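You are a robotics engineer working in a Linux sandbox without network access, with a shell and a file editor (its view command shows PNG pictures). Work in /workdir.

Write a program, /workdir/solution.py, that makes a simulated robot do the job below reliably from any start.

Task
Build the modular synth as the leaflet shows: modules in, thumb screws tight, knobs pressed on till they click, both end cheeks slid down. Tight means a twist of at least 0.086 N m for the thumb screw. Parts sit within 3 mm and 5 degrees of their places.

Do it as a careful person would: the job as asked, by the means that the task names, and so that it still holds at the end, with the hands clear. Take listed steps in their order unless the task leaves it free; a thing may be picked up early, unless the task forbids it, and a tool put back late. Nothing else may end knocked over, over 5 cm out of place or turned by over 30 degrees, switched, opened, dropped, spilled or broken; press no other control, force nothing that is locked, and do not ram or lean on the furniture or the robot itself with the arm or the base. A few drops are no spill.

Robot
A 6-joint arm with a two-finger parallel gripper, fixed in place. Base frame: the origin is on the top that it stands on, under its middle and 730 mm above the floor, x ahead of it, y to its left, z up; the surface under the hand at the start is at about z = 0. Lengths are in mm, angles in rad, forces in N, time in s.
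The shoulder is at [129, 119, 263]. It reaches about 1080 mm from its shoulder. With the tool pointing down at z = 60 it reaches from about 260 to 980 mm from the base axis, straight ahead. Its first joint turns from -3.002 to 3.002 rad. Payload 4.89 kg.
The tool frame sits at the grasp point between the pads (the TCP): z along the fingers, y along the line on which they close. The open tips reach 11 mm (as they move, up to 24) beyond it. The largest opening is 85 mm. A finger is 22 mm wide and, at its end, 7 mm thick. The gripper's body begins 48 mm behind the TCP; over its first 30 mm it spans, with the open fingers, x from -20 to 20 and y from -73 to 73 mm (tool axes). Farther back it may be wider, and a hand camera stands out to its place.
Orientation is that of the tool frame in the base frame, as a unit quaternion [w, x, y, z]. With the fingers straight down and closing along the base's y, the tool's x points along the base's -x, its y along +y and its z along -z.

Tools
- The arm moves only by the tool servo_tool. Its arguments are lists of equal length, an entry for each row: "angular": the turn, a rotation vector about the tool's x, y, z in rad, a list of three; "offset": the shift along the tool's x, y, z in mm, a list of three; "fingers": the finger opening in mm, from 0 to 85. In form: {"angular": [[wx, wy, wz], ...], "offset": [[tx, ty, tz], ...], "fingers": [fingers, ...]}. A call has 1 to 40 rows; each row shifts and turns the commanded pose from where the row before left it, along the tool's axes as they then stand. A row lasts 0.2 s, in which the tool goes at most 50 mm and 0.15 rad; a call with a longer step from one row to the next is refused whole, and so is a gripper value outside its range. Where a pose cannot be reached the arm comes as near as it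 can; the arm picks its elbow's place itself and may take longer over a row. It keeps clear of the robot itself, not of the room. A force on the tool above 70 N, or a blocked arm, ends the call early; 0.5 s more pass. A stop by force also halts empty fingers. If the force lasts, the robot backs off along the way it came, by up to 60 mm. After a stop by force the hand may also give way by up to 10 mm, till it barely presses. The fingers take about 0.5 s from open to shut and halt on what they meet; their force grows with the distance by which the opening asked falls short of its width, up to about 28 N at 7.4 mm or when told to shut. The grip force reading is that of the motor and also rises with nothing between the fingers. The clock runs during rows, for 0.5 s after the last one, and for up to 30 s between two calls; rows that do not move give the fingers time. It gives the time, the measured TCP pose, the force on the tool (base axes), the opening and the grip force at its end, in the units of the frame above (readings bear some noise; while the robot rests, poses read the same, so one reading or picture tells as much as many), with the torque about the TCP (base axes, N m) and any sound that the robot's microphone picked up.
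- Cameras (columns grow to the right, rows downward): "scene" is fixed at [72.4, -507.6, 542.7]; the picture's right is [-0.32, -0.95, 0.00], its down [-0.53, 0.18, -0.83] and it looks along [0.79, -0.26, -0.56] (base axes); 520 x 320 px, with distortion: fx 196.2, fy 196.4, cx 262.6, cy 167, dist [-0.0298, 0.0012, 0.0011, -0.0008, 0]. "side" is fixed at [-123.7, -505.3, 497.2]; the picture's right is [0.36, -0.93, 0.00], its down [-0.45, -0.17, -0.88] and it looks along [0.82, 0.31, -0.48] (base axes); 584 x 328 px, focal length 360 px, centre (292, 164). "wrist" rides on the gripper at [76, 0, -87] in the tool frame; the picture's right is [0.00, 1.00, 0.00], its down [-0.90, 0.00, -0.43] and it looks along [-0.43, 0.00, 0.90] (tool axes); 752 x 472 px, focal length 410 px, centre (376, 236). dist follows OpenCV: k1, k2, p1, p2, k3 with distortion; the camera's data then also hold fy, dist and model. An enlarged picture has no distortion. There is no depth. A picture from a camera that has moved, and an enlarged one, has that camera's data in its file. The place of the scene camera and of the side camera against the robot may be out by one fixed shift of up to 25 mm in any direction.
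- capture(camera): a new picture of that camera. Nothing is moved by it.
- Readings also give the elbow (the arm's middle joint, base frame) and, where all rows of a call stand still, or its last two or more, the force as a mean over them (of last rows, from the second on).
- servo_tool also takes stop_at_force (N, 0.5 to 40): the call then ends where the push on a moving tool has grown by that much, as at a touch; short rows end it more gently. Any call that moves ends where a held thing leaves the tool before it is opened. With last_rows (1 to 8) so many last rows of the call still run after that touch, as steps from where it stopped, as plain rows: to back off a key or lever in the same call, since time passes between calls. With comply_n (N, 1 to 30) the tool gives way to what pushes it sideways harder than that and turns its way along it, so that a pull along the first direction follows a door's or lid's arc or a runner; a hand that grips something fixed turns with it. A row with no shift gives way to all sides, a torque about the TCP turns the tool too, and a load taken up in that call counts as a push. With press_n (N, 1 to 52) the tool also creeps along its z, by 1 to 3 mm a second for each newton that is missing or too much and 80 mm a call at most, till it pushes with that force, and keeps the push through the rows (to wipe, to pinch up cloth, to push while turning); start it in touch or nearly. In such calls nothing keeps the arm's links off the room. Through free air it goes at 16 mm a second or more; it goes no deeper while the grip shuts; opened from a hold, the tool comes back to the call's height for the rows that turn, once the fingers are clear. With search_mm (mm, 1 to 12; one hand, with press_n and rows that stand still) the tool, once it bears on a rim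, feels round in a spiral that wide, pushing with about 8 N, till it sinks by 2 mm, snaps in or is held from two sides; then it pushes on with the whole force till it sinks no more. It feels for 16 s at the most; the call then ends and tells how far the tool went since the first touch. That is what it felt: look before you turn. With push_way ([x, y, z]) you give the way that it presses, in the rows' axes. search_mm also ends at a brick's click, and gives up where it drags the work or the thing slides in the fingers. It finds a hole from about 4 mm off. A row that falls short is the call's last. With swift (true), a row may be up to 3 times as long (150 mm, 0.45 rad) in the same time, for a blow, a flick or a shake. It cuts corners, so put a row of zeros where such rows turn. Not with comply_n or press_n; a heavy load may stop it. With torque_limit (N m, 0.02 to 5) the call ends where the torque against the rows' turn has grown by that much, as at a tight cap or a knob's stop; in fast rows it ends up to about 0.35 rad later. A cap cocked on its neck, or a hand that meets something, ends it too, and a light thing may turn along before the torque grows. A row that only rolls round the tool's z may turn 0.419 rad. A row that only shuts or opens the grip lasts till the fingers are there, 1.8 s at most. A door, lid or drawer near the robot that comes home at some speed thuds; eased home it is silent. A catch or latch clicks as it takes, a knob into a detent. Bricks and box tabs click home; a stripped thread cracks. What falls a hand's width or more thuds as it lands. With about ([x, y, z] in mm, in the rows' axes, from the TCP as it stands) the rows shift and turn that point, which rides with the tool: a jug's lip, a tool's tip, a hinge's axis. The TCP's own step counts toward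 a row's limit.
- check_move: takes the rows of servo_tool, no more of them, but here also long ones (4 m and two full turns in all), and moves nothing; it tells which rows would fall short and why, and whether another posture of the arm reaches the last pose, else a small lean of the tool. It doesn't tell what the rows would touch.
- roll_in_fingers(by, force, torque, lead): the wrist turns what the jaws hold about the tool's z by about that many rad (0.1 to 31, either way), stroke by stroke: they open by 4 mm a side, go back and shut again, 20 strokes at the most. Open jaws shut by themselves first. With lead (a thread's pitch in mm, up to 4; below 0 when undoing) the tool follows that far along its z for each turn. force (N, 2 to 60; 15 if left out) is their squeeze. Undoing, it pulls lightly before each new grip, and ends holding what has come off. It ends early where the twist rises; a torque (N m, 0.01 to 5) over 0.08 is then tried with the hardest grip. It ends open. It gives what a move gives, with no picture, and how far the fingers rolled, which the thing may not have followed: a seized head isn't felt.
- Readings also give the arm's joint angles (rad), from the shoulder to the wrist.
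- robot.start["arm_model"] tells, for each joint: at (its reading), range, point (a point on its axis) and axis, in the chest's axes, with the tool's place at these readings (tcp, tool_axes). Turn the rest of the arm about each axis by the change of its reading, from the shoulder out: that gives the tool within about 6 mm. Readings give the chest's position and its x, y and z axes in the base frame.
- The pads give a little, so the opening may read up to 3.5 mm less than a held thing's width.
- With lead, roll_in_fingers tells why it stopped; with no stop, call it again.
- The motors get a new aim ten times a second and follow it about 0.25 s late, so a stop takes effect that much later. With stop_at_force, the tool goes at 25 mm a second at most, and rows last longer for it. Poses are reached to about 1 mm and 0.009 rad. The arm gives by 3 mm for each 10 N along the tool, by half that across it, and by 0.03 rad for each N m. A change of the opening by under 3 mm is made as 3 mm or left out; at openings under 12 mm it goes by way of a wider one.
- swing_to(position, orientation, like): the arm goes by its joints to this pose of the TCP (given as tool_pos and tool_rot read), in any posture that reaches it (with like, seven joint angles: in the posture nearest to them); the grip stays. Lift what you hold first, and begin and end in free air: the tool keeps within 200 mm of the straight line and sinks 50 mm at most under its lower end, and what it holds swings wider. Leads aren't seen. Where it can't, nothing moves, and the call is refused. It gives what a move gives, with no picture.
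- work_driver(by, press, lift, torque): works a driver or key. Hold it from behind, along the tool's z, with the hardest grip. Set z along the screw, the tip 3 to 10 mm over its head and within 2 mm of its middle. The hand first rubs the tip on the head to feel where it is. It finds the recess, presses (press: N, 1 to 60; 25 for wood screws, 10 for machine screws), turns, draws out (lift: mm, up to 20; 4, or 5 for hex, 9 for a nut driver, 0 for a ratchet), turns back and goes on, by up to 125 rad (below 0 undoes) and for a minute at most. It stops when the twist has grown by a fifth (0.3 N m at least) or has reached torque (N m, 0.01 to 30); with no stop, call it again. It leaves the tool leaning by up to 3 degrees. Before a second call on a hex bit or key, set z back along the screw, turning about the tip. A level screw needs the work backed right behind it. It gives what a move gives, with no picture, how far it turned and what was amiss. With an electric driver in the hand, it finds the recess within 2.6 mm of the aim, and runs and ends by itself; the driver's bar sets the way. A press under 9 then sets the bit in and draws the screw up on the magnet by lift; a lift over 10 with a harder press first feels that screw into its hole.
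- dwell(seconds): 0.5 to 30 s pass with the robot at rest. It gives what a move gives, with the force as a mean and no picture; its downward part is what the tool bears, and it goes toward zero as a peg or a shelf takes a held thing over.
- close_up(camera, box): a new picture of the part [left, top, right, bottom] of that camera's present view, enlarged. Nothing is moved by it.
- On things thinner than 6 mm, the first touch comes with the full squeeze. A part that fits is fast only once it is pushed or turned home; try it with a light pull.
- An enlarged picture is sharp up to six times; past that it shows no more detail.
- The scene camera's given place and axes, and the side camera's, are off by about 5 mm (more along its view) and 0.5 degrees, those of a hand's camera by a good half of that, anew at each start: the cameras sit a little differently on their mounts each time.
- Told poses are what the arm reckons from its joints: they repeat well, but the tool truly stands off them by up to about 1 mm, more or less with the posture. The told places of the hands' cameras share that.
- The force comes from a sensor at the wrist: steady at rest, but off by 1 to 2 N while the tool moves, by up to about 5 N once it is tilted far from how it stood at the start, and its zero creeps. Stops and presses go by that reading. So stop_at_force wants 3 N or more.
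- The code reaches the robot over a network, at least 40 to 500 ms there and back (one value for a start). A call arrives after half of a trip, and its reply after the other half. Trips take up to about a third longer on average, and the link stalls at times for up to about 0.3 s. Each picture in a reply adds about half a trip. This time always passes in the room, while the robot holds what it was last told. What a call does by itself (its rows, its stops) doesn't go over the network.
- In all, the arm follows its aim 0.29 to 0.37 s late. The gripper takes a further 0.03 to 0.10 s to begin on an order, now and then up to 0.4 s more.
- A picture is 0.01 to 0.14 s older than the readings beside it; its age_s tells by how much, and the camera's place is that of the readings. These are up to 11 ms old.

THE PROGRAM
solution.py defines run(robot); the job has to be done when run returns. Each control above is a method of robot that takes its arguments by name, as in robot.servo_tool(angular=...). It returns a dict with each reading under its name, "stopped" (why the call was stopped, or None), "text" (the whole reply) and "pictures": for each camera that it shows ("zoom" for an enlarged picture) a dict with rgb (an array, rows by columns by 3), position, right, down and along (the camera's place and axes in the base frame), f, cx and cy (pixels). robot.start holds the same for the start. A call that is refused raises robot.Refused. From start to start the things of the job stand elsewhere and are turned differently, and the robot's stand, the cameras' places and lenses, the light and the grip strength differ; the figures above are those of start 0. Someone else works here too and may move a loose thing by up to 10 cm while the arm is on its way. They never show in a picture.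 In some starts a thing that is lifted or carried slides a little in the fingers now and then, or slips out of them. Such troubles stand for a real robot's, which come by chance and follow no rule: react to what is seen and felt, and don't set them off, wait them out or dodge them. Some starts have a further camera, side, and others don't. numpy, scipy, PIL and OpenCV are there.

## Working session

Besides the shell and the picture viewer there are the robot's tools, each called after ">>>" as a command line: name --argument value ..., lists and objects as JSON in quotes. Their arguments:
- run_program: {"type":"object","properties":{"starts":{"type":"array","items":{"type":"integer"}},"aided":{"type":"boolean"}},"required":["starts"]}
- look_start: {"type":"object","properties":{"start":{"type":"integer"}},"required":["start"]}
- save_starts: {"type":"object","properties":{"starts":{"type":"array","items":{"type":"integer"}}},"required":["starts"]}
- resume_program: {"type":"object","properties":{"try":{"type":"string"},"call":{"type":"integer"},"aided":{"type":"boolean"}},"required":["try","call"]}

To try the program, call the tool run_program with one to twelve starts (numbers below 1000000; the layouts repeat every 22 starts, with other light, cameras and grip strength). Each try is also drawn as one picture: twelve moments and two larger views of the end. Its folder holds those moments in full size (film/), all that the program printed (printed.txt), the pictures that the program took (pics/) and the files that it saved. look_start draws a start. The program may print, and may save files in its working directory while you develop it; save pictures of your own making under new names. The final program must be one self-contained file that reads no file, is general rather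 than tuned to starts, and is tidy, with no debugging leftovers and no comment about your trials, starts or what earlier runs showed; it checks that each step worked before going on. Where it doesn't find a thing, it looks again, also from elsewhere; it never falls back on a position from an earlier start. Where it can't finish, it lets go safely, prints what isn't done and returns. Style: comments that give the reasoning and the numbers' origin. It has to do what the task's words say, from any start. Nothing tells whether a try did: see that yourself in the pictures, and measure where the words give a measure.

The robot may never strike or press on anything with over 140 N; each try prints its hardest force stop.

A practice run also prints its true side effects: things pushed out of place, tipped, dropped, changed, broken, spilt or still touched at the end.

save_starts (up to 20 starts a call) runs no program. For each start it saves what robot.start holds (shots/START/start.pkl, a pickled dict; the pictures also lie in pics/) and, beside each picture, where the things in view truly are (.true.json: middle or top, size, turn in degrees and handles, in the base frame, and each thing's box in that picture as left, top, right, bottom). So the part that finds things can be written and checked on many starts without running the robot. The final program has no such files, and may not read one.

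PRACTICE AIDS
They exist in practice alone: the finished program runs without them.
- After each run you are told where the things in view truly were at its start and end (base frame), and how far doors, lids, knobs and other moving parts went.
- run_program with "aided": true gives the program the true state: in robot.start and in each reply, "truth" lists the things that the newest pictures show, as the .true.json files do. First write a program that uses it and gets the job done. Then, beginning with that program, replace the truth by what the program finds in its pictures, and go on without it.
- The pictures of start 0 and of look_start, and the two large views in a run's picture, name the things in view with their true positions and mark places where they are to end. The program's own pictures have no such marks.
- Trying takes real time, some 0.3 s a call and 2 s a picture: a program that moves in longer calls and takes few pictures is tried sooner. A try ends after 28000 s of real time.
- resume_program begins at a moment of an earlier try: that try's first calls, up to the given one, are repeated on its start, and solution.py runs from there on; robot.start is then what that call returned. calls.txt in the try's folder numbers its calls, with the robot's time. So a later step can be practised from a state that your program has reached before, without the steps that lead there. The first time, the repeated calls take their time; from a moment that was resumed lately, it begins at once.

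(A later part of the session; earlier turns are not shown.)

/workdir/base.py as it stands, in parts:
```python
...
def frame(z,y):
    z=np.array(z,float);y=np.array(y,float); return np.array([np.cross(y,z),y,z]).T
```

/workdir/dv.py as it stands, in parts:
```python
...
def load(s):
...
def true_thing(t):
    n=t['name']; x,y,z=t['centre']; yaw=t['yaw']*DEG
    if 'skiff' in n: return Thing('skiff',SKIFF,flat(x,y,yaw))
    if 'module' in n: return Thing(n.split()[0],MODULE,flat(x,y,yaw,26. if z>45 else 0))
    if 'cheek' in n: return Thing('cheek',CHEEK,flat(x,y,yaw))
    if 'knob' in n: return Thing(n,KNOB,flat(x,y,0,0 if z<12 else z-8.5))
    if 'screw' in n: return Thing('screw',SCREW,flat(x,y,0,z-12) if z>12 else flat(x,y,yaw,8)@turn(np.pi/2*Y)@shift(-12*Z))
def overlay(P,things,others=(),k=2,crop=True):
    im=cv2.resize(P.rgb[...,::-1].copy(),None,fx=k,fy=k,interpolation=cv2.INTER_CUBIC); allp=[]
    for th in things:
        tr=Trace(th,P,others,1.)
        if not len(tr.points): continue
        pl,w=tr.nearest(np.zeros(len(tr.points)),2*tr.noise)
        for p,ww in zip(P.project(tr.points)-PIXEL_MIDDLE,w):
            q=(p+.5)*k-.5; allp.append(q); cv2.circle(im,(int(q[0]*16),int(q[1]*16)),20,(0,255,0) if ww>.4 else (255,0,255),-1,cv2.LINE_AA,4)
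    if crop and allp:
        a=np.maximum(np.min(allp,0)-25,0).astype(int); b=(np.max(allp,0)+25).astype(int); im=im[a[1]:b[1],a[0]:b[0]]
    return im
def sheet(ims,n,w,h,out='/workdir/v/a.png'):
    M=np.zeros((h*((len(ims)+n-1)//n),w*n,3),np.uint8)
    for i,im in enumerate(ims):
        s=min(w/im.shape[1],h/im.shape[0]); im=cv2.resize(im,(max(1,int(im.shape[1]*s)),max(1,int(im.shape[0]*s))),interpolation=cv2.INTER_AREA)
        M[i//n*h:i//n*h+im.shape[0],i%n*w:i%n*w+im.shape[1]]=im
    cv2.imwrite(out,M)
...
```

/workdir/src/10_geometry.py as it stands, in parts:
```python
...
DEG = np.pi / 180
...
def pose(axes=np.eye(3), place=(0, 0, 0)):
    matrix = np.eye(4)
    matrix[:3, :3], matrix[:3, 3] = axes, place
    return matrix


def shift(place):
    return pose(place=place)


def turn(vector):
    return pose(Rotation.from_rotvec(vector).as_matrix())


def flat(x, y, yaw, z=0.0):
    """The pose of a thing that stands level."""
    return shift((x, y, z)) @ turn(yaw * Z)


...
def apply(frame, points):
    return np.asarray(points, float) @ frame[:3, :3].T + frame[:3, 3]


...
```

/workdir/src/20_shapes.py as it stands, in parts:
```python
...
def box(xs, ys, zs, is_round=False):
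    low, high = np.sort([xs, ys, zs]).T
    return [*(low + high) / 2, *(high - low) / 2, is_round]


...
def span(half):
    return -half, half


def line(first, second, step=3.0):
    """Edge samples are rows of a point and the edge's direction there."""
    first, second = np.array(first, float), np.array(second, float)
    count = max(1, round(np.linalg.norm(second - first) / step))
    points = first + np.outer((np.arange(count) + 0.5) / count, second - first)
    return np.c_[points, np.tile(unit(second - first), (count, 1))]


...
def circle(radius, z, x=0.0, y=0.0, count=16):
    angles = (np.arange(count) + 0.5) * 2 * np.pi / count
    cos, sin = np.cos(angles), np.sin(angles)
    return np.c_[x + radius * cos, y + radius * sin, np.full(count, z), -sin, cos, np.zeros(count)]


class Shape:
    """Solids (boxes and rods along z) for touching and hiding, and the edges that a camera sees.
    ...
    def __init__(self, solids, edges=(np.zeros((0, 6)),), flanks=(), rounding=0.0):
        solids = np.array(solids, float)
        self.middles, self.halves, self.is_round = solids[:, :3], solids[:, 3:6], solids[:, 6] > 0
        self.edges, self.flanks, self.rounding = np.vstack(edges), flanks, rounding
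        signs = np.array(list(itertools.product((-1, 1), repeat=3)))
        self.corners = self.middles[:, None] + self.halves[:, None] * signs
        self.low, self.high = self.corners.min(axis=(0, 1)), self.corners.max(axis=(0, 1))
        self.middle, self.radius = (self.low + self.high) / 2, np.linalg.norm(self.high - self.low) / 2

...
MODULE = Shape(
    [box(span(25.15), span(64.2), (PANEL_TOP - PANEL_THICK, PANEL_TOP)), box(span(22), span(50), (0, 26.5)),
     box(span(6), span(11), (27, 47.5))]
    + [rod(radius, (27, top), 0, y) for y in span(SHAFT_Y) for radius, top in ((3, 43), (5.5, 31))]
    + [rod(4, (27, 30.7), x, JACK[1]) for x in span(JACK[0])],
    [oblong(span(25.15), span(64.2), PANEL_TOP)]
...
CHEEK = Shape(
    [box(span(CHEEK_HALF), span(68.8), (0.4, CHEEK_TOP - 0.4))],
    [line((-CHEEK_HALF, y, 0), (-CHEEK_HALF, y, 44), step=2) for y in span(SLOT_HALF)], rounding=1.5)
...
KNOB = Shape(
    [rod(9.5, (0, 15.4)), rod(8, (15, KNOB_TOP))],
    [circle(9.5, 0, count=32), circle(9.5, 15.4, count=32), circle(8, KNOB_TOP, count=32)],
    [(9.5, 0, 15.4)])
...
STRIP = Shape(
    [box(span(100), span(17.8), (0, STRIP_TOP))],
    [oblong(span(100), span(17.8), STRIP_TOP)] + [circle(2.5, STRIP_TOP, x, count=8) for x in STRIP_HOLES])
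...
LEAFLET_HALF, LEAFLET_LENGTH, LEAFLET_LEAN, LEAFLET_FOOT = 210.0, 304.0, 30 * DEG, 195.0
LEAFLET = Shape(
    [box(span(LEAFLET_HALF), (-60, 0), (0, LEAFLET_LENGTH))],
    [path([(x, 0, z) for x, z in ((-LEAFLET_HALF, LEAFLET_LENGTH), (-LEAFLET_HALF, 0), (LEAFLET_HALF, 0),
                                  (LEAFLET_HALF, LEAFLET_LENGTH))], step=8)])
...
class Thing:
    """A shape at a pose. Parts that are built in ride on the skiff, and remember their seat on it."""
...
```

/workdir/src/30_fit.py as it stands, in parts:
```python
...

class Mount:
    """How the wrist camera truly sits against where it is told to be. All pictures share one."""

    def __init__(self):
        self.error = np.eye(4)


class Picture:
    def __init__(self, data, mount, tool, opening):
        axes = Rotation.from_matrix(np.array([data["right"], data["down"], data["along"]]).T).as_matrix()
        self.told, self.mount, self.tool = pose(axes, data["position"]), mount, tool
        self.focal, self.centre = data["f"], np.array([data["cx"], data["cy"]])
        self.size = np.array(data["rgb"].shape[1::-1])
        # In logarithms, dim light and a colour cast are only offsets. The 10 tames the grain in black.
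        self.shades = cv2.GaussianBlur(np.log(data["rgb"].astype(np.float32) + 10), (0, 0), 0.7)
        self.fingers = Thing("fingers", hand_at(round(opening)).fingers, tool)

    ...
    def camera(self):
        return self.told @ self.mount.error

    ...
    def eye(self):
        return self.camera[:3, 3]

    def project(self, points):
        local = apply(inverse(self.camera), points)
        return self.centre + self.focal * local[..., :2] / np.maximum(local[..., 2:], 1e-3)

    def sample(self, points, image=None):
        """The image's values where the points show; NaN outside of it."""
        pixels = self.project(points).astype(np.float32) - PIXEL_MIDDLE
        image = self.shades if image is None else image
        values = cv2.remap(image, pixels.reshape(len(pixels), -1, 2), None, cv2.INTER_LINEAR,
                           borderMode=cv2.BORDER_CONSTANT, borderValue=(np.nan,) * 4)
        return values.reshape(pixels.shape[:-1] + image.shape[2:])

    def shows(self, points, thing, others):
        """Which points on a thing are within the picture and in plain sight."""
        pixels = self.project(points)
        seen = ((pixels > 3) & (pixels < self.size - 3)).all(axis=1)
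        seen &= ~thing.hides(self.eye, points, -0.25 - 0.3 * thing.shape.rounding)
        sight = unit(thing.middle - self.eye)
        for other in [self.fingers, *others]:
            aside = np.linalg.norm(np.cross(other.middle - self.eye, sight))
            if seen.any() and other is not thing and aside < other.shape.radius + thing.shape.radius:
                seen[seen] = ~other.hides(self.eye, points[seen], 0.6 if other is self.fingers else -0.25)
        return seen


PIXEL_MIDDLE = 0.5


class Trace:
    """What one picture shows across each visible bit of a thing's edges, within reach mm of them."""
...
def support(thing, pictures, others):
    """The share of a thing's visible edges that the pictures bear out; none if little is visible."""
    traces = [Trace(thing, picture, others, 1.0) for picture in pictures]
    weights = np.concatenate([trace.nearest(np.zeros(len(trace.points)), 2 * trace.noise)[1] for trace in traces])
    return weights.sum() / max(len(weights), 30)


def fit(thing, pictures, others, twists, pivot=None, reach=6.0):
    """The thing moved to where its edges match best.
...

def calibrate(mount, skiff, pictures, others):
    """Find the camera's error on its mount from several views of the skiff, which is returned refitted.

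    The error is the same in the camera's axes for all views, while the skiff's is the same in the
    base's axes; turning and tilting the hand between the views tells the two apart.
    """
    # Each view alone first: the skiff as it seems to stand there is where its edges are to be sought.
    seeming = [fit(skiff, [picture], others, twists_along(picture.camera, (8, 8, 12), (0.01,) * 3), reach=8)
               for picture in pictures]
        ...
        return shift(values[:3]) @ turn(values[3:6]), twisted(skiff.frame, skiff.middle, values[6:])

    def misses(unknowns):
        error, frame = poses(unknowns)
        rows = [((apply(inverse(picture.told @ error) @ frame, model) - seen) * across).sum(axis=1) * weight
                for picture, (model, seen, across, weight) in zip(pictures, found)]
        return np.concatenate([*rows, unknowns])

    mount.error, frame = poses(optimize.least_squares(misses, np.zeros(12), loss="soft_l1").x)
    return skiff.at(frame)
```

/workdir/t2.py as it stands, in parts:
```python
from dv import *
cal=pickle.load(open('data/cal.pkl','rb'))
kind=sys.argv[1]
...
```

View /workdir/v/a.png

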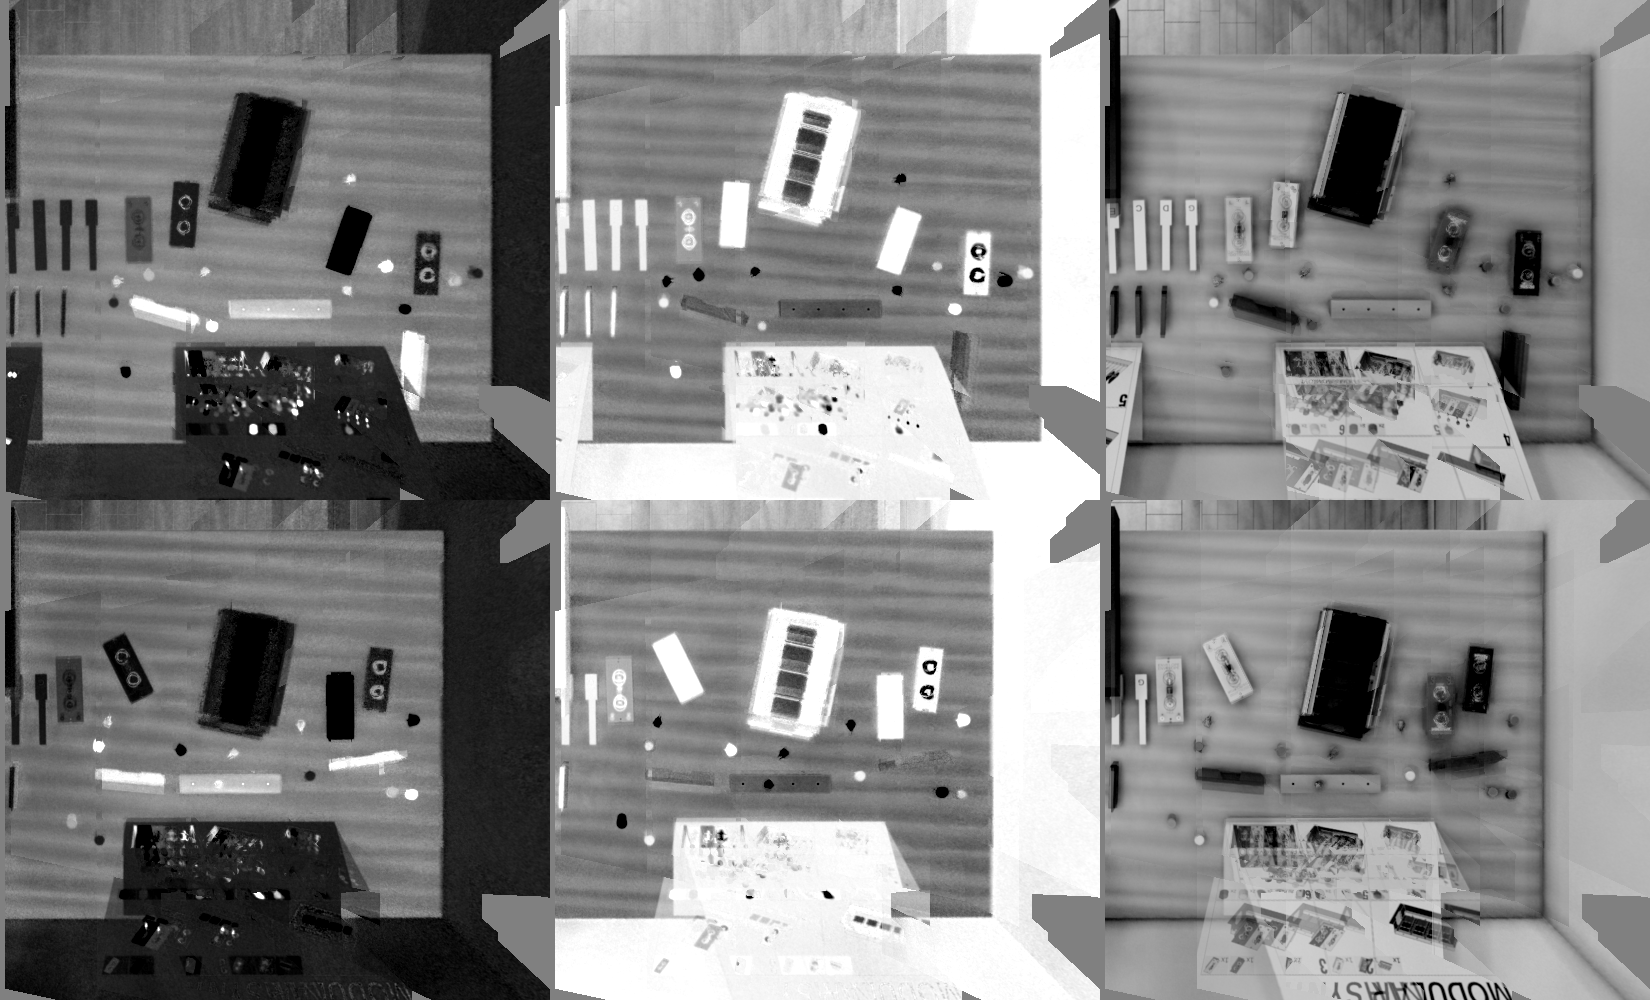

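```bash
cd /workdir && python - <<'E'
s=open('src/30_fit.py').read()
s=s.replace("PIXEL_MIDDLE = 0.5\n\n\n","").replace("- PIXEL_MIDDLE","- 0.5    # OpenCV counts from pixel middles")
s=s.replace('''class Mount:
    """How the wrist camera truly sits against where it is told to be. All pictures share one."""

    def __init__(self):
        self.error = np.eye(4)
''','''class Lens:
    """What all pictures share: the camera's error on its mount, and the table's colour as it shows."""

    def __init__(self):
        self.error, self.table = np.eye(4), np.zeros(3)
''').replace("mount, tool, opening","lens, tool, opening").replace("self.told, self.mount, self.tool = pose(axes, data[\"position\"]), mount, tool","self.told, self.lens, self.tool = pose(axes, data[\"position\"]), lens, tool").replace("self.mount.error","self.lens.error").replace("calibrate(mount,","calibrate(lens,").replace("mount.error, frame","lens.error, frame")
s=s.replace('''    def shows(self''','''    def tints(self):
        """Red over green, blue over green and brightness, each against the table's."""
        mixing = np.array([[1, -1, 0], [0, -1, 1], [1 / 3] * 3], np.float32)
        return cv2.GaussianBlur(self.shades, (0, 0), 0.8) @ mixing.T - self.lens.table.astype(np.float32)

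    def likeness(self, colour):
        """From 1 where a pixel has the colour to 0 where it is well beyond its spread."""
        middle, spread = np.array(colour, np.float32)
        return 1 / (1 + (((self.tints() - middle) / spread) ** 2).sum(axis=2) ** 3)

    def silhouette(self, thing, margin=0):
        """A mask of the pixels that a thing covers, grown by margin pixels."""
        mask, shape = np.zeros(self.size[::-1], np.uint8), thing.shape
        for hull in shape.hulls:
            points = apply(thing.frame, hull)
            if ((points - self.eye) @ self.camera[:3, 2]).min() > 1:
                pixels = np.clip(self.project(points) - 0.5, -3e4, 3e4)
                cv2.fillConvexPoly(mask, cv2.convexHull(np.rint(pixels * 8).astype(np.int32)), 1, shift=3)
        return cv2.dilate(mask, np.ones((2 * margin + 1,) * 2, np.uint8)) > 0

    def shows(self''')
open('src/30_fit.py','w').write(s)
s=open('src/20_shapes.py').read()
s=s.replace('''        self.corners = self.middles[:, None] + self.halves[:, None] * signs
        self.low, self.high = self.corners.min(axis=(0, 1)), self.corners.max(axis=(0, 1))
''','''        rims = np.vstack([circle(1, z)[:, :3] for z in (-1, 1)])
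        self.hulls = [middle + half * (rims if is_round else signs)
                      for middle, half, is_round in zip(self.middles, self.halves, self.is_round)]
        self.low, self.high = (self.middles - self.halves).min(axis=0), (self.middles + self.halves).max(axis=0)
''')
s=s.replace("[box(span(LEAFLET_HALF), (-60, 0), (0, LEAFLET_LENGTH))]","[box(span(LEAFLET_HALF), (-100, 0), (0, LEAFLET_LENGTH))]")
open('src/20_shapes.py','w').write(s)
E
sed -i 's/Mount()/Lens()/; s/-PIXEL_MIDDLE/-.5/' dv.py
cat > src/40_survey.py <<'E'


# ------------------------------------------------------------------------------------------------
# Finding: colours, seen from several sides and laid on level maps, tell where to measure
# ------------------------------------------------------------------------------------------------

# A colour is a middle and a spread of Picture.tints. Taken against the table, the two hues stay
# within a few hundredths under any light; the brightness varies with shadow and gloss.
COLOURS = {
    "table": ((0, 0, -0.2), (0.05, 0.11, 1.0)),
    "strip": ((0.085, -0.09, 0), (0.05, 0.09, 0.7)),
    "oscillator": ((-0.13, 0.24, 0.4), (0.08, 0.12, 0.75)),
    "filter": ((-0.11, 0.22, -1.0), (0.1, 0.14, 0.55)),
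    "envelope": ((-0.07, 0.07, 0.35), (0.05, 0.09, 0.5)),
    "amplifier": ((-0.72, 0.26, -0.5), (0.4, 0.2, 0.8)),
    "cheek": ((0.15, 0, -0.7), (0.1, 0.18, 0.7)),
    "screw": ((0.13, -0.85, -0.3), (0.25, 0.5, 1.3)),
    "red knob": ((0.8, 0.15, -0.4), (0.45, 0.3, 1.0)),
    "yellow knob": ((0.08, -0.85, -0.2), (0.25, 0.5, 1.3)),
    "blue knob": ((-0.52, 0.72, -0.3), (0.3, 0.35, 1.0)),
    "white knob": ((-0.1, 0.18, 0.25), (0.08, 0.13, 0.75)),
}

# The leaflet's order, bay by bay, with the knobs that match each module's rings.
MODULES = ("oscillator", "filter", "envelope", "amplifier")
KNOBS = ("red knob", "yellow knob", "blue knob", "white knob")

# The maps cover what the arm can reach in front of it and to its right, where the work is laid out.
CELL = 2.0
MAP_X, MAP_Y = np.arange(40, 1240, CELL), np.arange(-800, 200, CELL)


def level(z, coarse=1):
    return np.stack(np.meshgrid(MAP_X[::coarse], MAP_Y[::coarse], [z]), axis=-1)[:, :, 0]


def matches(field, halves, count, is_round=False, yaws=None):
    """The best places for a patch that is high in the field and low round it: (score, x, y, yaw)."""
    size = int((np.hypot(*halves) + 14) / CELL)
    x, y = np.meshgrid(*[np.arange(-size, size + 1) * CELL] * 2)
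    best, best_yaw = np.full(field.shape, -1.0, np.float32), np.zeros(field.shape)
    for yaw in [0.0] if is_round else np.arange(0, 180, 4) * DEG if yaws is None else yaws:
        along, across = x * np.cos(yaw) + y * np.sin(yaw), y * np.cos(yaw) - x * np.sin(yaw)
        beyond = np.hypot(x, y) - halves[0] if is_round else np.maximum(abs(along) - halves[0], abs(across) - halves[1])
        inside, around = beyond < 0, (beyond > 3) & (beyond < 11)
        score = cv2.filter2D(field, -1, inside / inside.sum() - around / around.sum(), borderType=cv2.BORDER_CONSTANT)
        best_yaw[score > best] = yaw
        best = np.maximum(best, score)
    found = []
    for _ in range(count):
        row, column = np.unravel_index(best.argmax(), best.shape)
        found.append((best[row, column], MAP_X[column], MAP_Y[row], best_yaw[row, column]))
        cv2.circle(best, (column, row), int(max(0.7 * max(halves), 18) / CELL), -1, -1)
    return found


class Survey:
    """Pictures from high up. Pixels that are explained are struck out, so they cannot mislead."""

    def __init__(self, pictures):
        self.pictures = pictures
        self.open = [~picture.silhouette(picture.fingers, 4) for picture in pictures]
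        self.wood = [picture.likeness(COLOURS["table"]) for picture in pictures]

    def strike(self, thing, margin=2):
        for picture, mask in zip(self.pictures, self.open):
            mask &= ~picture.silhouette(thing, margin)

    def votes(self, images, points):
        """For each point, the sum of the images over the open pixels that show it, and their number."""
        both = [np.nan_to_num(picture.sample(points, np.dstack([image * mask, mask]).astype(np.float32)))
                for picture, image, mask in zip(self.pictures, images, self.open)]
        return np.moveaxis(np.sum(both, axis=0), -1, 0)

    def field(self, name, z):
        """A map of the share of views that see a colour at height z. Only true heights line up."""
        images = [picture.likeness(COLOURS[name]) for picture in self.pictures] if name else [1 - wood for wood in self.wood]
        yes, views = self.votes(images, level(z))
        return yes / (views + 0.3)


class Room:
    """What stands round the work: two walls, the leaflet, and whatever else is on the table."""

    def __init__(self, survey):
        yes, views = survey.votes(survey.wood, level(0))
        bare = ndimage.binary_opening(yes > 0.45 * views + 0.1, iterations=3)
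        labels = ndimage.label(bare)[0]
        bare = labels == np.bincount(labels[bare]).argmax()
        # The table stands in a corner. The floor beside it is wooden too, but seems to end nearer.
        self.far = np.percentile(np.where(bare, MAP_X, -np.inf).max(axis=1)[bare.any(axis=1)], 75)
        self.side = np.percentile(np.where(bare.T, MAP_Y, np.inf).min(axis=1)[bare.any(axis=0)], 10)
        for picture, mask in zip(survey.pictures, survey.open):
            corners = np.array([(x, y, 0) for x in (-200, self.far) for y in (self.side, 600)])
            rays = np.dstack([*np.meshgrid(*[(np.arange(size) + 0.5 - centre) / picture.focal for size, centre
                                             in zip(picture.size, picture.centre)]), np.ones(mask.shape)]) @ picture.camera[:3, :3].T
            ground = picture.eye - rays * picture.eye[2] / np.minimum(rays[..., 2:], -1e-6)
            mask &= (ground[..., 0] < self.far - 3) & (ground[..., 1] > self.side + 3)
        self.leaflet = self.find_leaflet(survey)
        self.bare, self.heights = bare, np.zeros(level(0, 3).shape[:2])

    def find_leaflet(self, survey):
        """The leaflet stands with its foot against the side wall. Its lower edge runs along x."""
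        field = survey.field(None, 0) * (MAP_Y < self.side + LEAFLET_FOOT + 40)[:, None]
        _, x, y, _ = matches(field, (LEAFLET_HALF, LEAFLET_FOOT / 2), 1, yaws=[0.0])[0]
        leaflet = Thing("leaflet", LEAFLET, shift((x, self.side + LEAFLET_FOOT, 0)) @ turn(LEAFLET_LEAN * X))
        leaflet = fit(leaflet, survey.pictures, [], [[40, 0, 0, 0, 0, 0], [0, 20, 0, 0, 0, 0]], reach=30)
        survey.strike(leaflet, 4)
        survey.strike(Thing("foot", Shape([box(span(LEAFLET_HALF), (-LEAFLET_FOOT, 0), (0, 2))]), shift(leaflet.frame[:3, 3])), 4)
        return leaflet

    def note_clutter(self, survey):
        """Heights of what is left unexplained. Where any view sees the table through a place, it is empty."""
        standing = np.ones(self.heights.shape, bool)
        for z in [0, *range(10, 60, 10), *range(60, 281, 20)]:
            yes, views = survey.votes(survey.wood, level(z, 3))
            standing &= yes < 0.3
            if z == 0:
                standing &= views > 0.9
                standing = ndimage.binary_opening(standing, np.ones((2, 2)))
            self.heights[standing] = z + 12
        self.heights = ndimage.maximum_filter(self.heights, 3)


def paint(thing, pictures, others):
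    """How much of a thing's silhouette has its colour, and how much of that colour nearby it covers."""
    inside = coloured = both = 0.0
    for picture in pictures:
        mask = picture.silhouette(thing)
        if not mask.any():
            continue
        near = picture.silhouette(thing, int(8 * picture.focal / np.linalg.norm(thing.middle - picture.eye)))
        for other in [picture.fingers, *others]:
            if other is picture.fingers or (other is not thing and np.linalg.norm(other.middle - picture.eye) < np.linalg.norm(thing.middle - picture.eye)):
                near &= ~picture.silhouette(other)
        like = picture.likeness(COLOURS[thing.name]) * near
        inside, coloured, both = inside + (mask & near).sum(), coloured + like.sum(), both + like[mask].sum()
    return both / max(inside, 50), both / max(coloured, 50)
E
cat > t3.py <<'E'
from dv import *
cal=pickle.load(open('data/cal.pkl','rb')); ims=[]
for s in map(int,sys.argv[1:]):
    lens,log,seen=load(s); lens.error=cal[s][0]; P=[l['P'] for l in log[:8]]; T=[true_thing(t) for t in seen]
    g=level(0,5)[40:85,25:85]; lens.table=np.nanmedian(np.vstack([p.sample(g,p.tints()).reshape(-1,3) for p in P]),0)
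    t0=time.time(); S=Survey(P); R=Room(S); print(s,'far',R.far,'side',R.side,'leaflet',R.leaflet.frame[:2,3],round(support(R.leaflet,P,[]),2),round(time.time()-t0,1))
    def rep(name,c,n):
        out=[]
        for sc,x,y,yaw in c:
            tt=[t for t in T if t.name==name or (name=='screw' and t.name=='yellow knob')]
            d=min([np.hypot(*(t.middle[:2]-(x,y))) for t in tt]+[999]); out.append(f'{sc:.2f}/{d:.0f}')
        print('  ',name,*out,end=';')
    c=matches(S.field(None,30),(110,69),2); rep('skiff',c,1); S.strike([t for t in T if t.name=='skiff'][0])
    for n in MODULES:
        c=matches(S.field(n,28),(25,64),2); rep(n,c,1); S.strike(Thing(n,MODULE,flat(*c[0][1:])))
    c=matches(S.field('cheek',28),(8,69),3); rep('cheek',c,2)
    for k in c[:2]: S.strike(Thing(n,CHEEK,flat(*k[1:])),4)
    st=matches(S.field('strip',18),(100,18),2); rep('strip',st,1); print()
    for n,k in (('screw',7),('red knob',3),('blue knob',3),('white knob',3)):
        c=matches(S.field(n,9),(8,8),k,True); rep(n,c,k)
        for q in c[:-1]: S.strike(Thing(n,KNOB,flat(*q[1:])),4)
    S.strike(Thing(n,STRIP,flat(*st[0][1:])),4); R.note_clutter(S); print(round(time.time()-t0,1))
    im=np.dstack([R.bare*70]*3).astype(np.uint8); H=cv2.resize(R.heights,None,fx=3,fy=3,interpolation=0)[:500,:600]; im[H>0]=cv2.applyColorMap((H*.85).astype(np.uint8),cv2.COLORMAP_JET)[H>0]
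    x,y=R.leaflet.frame[:2,3]; cv2.rectangle(im,(int((x-210-40)/2),int((y+800)/2)),(int((x+210-40)/2),int((R.side+800)/2)),(0,255,255)); cv2.line(im,(int((R.far-40)/2),0),(int((R.far-40)/2),500),(0,255,0)); ims.append(im[::-1])
sheet(ims,4,450,375)
E
python t3.py 0 1 2 3 4 5 6 7 8 9 10 11 12
```

```text
0 far 1092.0 side -646.0 leaflet [ 675.48 -454.12] 0.61 0.5
   skiff 0.51/16 0.41/286;   oscillator 0.76/1 0.48/564;   filter 0.58/3 0.35/41;   envelope 0.69/1 0.38/45;   amplifier 0.65/1 0.37/44;   cheek 0.50/5 0.36/44 0.34/54;   strip 0.74/999 0.44/999;
   screw 0.83/5 0.82/2 0.81/7 0.80/5 0.78/1 0.60/6 0.03/71;   red knob 0.89/1 0.83/1 0.17/397;   blue knob 0.85/1 0.84/1 0.01/435;   white knob 0.83/582 0.76/1 0.64/753;7.3
1 far 1142.0 side -696.0 leaflet [ 717.91 -498.32] 0.65 0.5
   skiff 0.57/421 0.56/692;   oscillator 0.71/0 0.49/560;   filter 0.56/1 0.33/46;   envelope 0.66/2 0.37/470;   amplifier 0.67/2 0.36/44;   cheek 0.50/17 0.40/31 0.33/12;   strip 0.68/999 0.44/999;
   screw 0.83/3 0.81/6 0.78/1 0.77/4 0.76/2 0.76/6 0.03/60;   red knob 0.88/1 0.79/4 0.49/424;   blue knob 0.90/324 0.84/2 0.01/746;   white knob 0.88/999 0.82/999 0.67/999;7.6
2 far 1044.0 side -694.0 leaflet [ 610.77 -496.64] 0.74 0.6
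   skiff 0.58/14 0.46/73;   oscillator 0.70/1 0.48/707;   filter 0.64/0 0.36/46;   envelope 0.62/1 0.37/335;   amplifier 0.71/2 0.37/43;   cheek 0.54/7 0.40/42 0.36/56;   strip 0.80/999 0.51/999;
   screw 0.83/5 0.82/6 0.81/5 0.80/2 0.77/2 0.57/6 0.03/43;   red knob 0.84/4 0.83/2 0.03/432;   blue knob 0.90/1 0.86/2 0.01/341;   white knob 0.87/999 0.79/999 0.61/999;7.6
3 far 1094.0 side -696.0 leaflet [ 663.32 -496.37] 0.7 0.5
   skiff 0.50/433 0.47/18;   oscillator 0.76/1 0.49/570;   filter 0.57/1 0.35/45;   envelope 0.70/1 0.37/446;   amplifier 0.64/0 0.36/44;   cheek 0.47/19 0.30/60 0.25/42;   strip 0.74/999 0.47/999;
   screw 0.84/1 0.82/5 0.80/7 0.80/7 0.78/4 0.71/2 0.03/144;   red knob 0.87/3 0.82/3 0.27/413;   blue knob 0.85/1 0.85/573 0.01/989;   white knob 0.85/999 0.72/999 0.67/999;7.0
4 far 1044.0 side -646.0 leaflet [ 610.36 -447.13] 0.68 0.4
   skiff 0.53/15 0.43/73;   oscillator 0.70/1 0.41/662;   filter 0.62/2 0.37/43;   envelope 0.67/1 0.36/44;   amplifier 0.71/2 0.38/42;   cheek 0.51/10 0.35/39 0.35/1;   strip 0.67/999 0.42/999;
   screw 0.85/8 0.85/7 0.83/7 0.82/1 0.79/4 0.72/3 0.05/160;   red knob 0.86/2 0.86/1 0.02/118;   blue knob 0.92/1 0.81/3 0.01/368;   white knob 0.87/563 0.81/1 0.65/693;6.7
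5 far 1042.0 side -646.0 leaflet [ 610.26 -446.18] 0.74 0.4
   skiff 0.51/14 0.39/68;   oscillator 0.75/1 0.41/636;   filter 0.60/2 0.35/45;   envelope 0.63/1 0.36/43;   amplifier 0.69/1 0.37/43;   cheek 0.44/11 0.31/40 0.27/57;   strip 0.79/999 0.49/999;
   screw 0.83/6 0.82/5 0.80/5 0.79/1 0.78/0 0.77/6 0.03/148;   red knob 0.86/1 0.78/0 0.02/71;   blue knob 0.89/1 0.85/1 0.01/347;   white knob 0.87/999 0.80/999 0.62/999;7.3
6 far 994.0 side -694.0 leaflet [ 697.72 -484.24] 0.56 0.6
   skiff 0.59/15 0.50/541;   oscillator 0.76/1 0.51/668;   filter 0.62/2 0.36/43;   envelope 0.64/0 0.41/435;   amplifier 0.68/2 0.37/43;   cheek 0.61/12 0.46/36 0.40/60;   strip 0.80/999 0.55/999;
   screw 0.84/2 0.83/3 0.81/6 0.81/4 0.80/4 0.75/1 0.03/147;   red knob 0.83/2 0.76/1 0.02/104;   blue knob 0.90/438 0.86/2 0.01/820;   white knob 0.82/999 0.78/999 0.59/999;7.0
7 far 1092.0 side -645.2 leaflet [ 661.41 -445.83] 0.71 0.5
   skiff 0.55/13 0.45/72;   oscillator 0.75/1 0.50/488;   filter 0.59/2 0.34/46;   envelope 0.65/1 0.35/43;   amplifier 0.67/1 0.36/45;   cheek 0.49/1 0.38/6 0.36/50;   strip 0.82/999 0.52/999;
   screw 0.84/1 0.83/6 0.83/7 0.82/5 0.81/7 0.79/1 0.03/146;   red knob 0.85/2 0.77/2 0.15/482;   blue knob 0.86/0 0.85/1 0.01/435;   white knob 0.83/573 0.81/2 0.62/776;7.2
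8 far 1040.0 side -694.0 leaflet [ 610.38 -496.1 ] 0.75 0.5
   skiff 0.61/11 0.44/534;   oscillator 0.73/2 0.45/654;   filter 0.61/3 0.36/45;   envelope 0.66/1 0.36/44;   amplifier 0.67/2 0.38/42;   cheek 0.51/12 0.39/38 0.31/60;   strip 0.86/999 0.53/999;
   screw 0.84/6 0.83/4 0.82/4 0.82/5 0.80/1 0.74/1 0.02/101;   red knob 0.87/1 0.75/1 0.02/127;   blue knob 0.88/1 0.87/1 0.01/560;   white knob 0.85/1 0.85/1 0.65/335;7.7
9 far 994.0 side -644.0 leaflet [ 560.76 -444.34] 0.7 0.5
   skiff 0.47/20 0.42/227;   oscillator 0.76/1 0.41/46;   filter 0.59/1 0.35/43;   envelope 0.58/0 0.31/44;   amplifier 0.65/1 0.35/45;   cheek 0.45/3 0.31/47 0.30/2;   strip 0.66/999 0.47/999;
   screw 0.83/7 0.82/7 0.80/5 0.75/1 0.71/2 0.42/3 0.02/207;   red knob 0.86/2 0.81/2 0.01/54;   blue knob 0.91/472 0.87/2 0.01/841;   white knob 0.84/999 0.82/999 0.62/999;7.6
10 far 1140.0 side -644.0 leaflet [ 734.86 -438.31] 0.58 0.5
   skiff 0.61/627 0.54/17;   oscillator 0.71/2 0.45/558;   filter 0.60/2 0.36/46;   envelope 0.64/1 0.34/402;   amplifier 0.65/2 0.38/47;   cheek 0.43/3 0.39/13 0.32/48;   strip 0.69/999 0.42/999;
   screw 0.85/6 0.85/7 0.83/5 0.81/1 0.69/2 0.50/6 0.13/17;   red knob 0.83/1 0.81/1 0.70/416;   blue knob 0.91/399 0.83/1 0.01/797;   white knob 0.86/999 0.82/999 0.63/999;7.1
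11 far 1042.0 side -644.0 leaflet [ 626.04 -452.17] 0.68 0.5
   skiff 0.55/13 0.45/66;   oscillator 0.76/1 0.42/640;   filter 0.58/2 0.35/43;   envelope 0.64/1 0.36/393;   amplifier 0.65/0 0.36/44;   cheek 0.56/3 0.40/47 0.37/49;   strip 0.80/999 0.53/999;
   screw 0.82/1 0.82/1 0.82/4 0.81/5 0.78/5 0.78/6 0.02/115;   red knob 0.84/1 0.80/1 0.01/310;   blue knob 0.87/1 0.82/1 0.01/346;   white knob 0.87/999 0.74/999 0.64/999;6.9
12 far 994.0 side -646.0 leaflet [ 561.32 -445.69] 0.69 0.5
   skiff 0.60/11 0.44/68;   oscillator 0.76/1 0.44/533;   filter 0.64/1 0.37/48;   envelope 0.63/1 0.35/44;   amplifier 0.66/1 0.38/44;   cheek 0.53/1 0.43/5 0.38/49;   strip 0.78/999 0.52/999;
   screw 0.84/5 0.82/1 0.82/7 0.81/6 0.78/6 0.77/1 0.03/293;   red knob 0.83/1 0.81/1 0.01/196;   blue knob 0.85/1 0.85/0 0.01/682;   white knob 0.84/615 0.79/2 0.65/772;6.4
```

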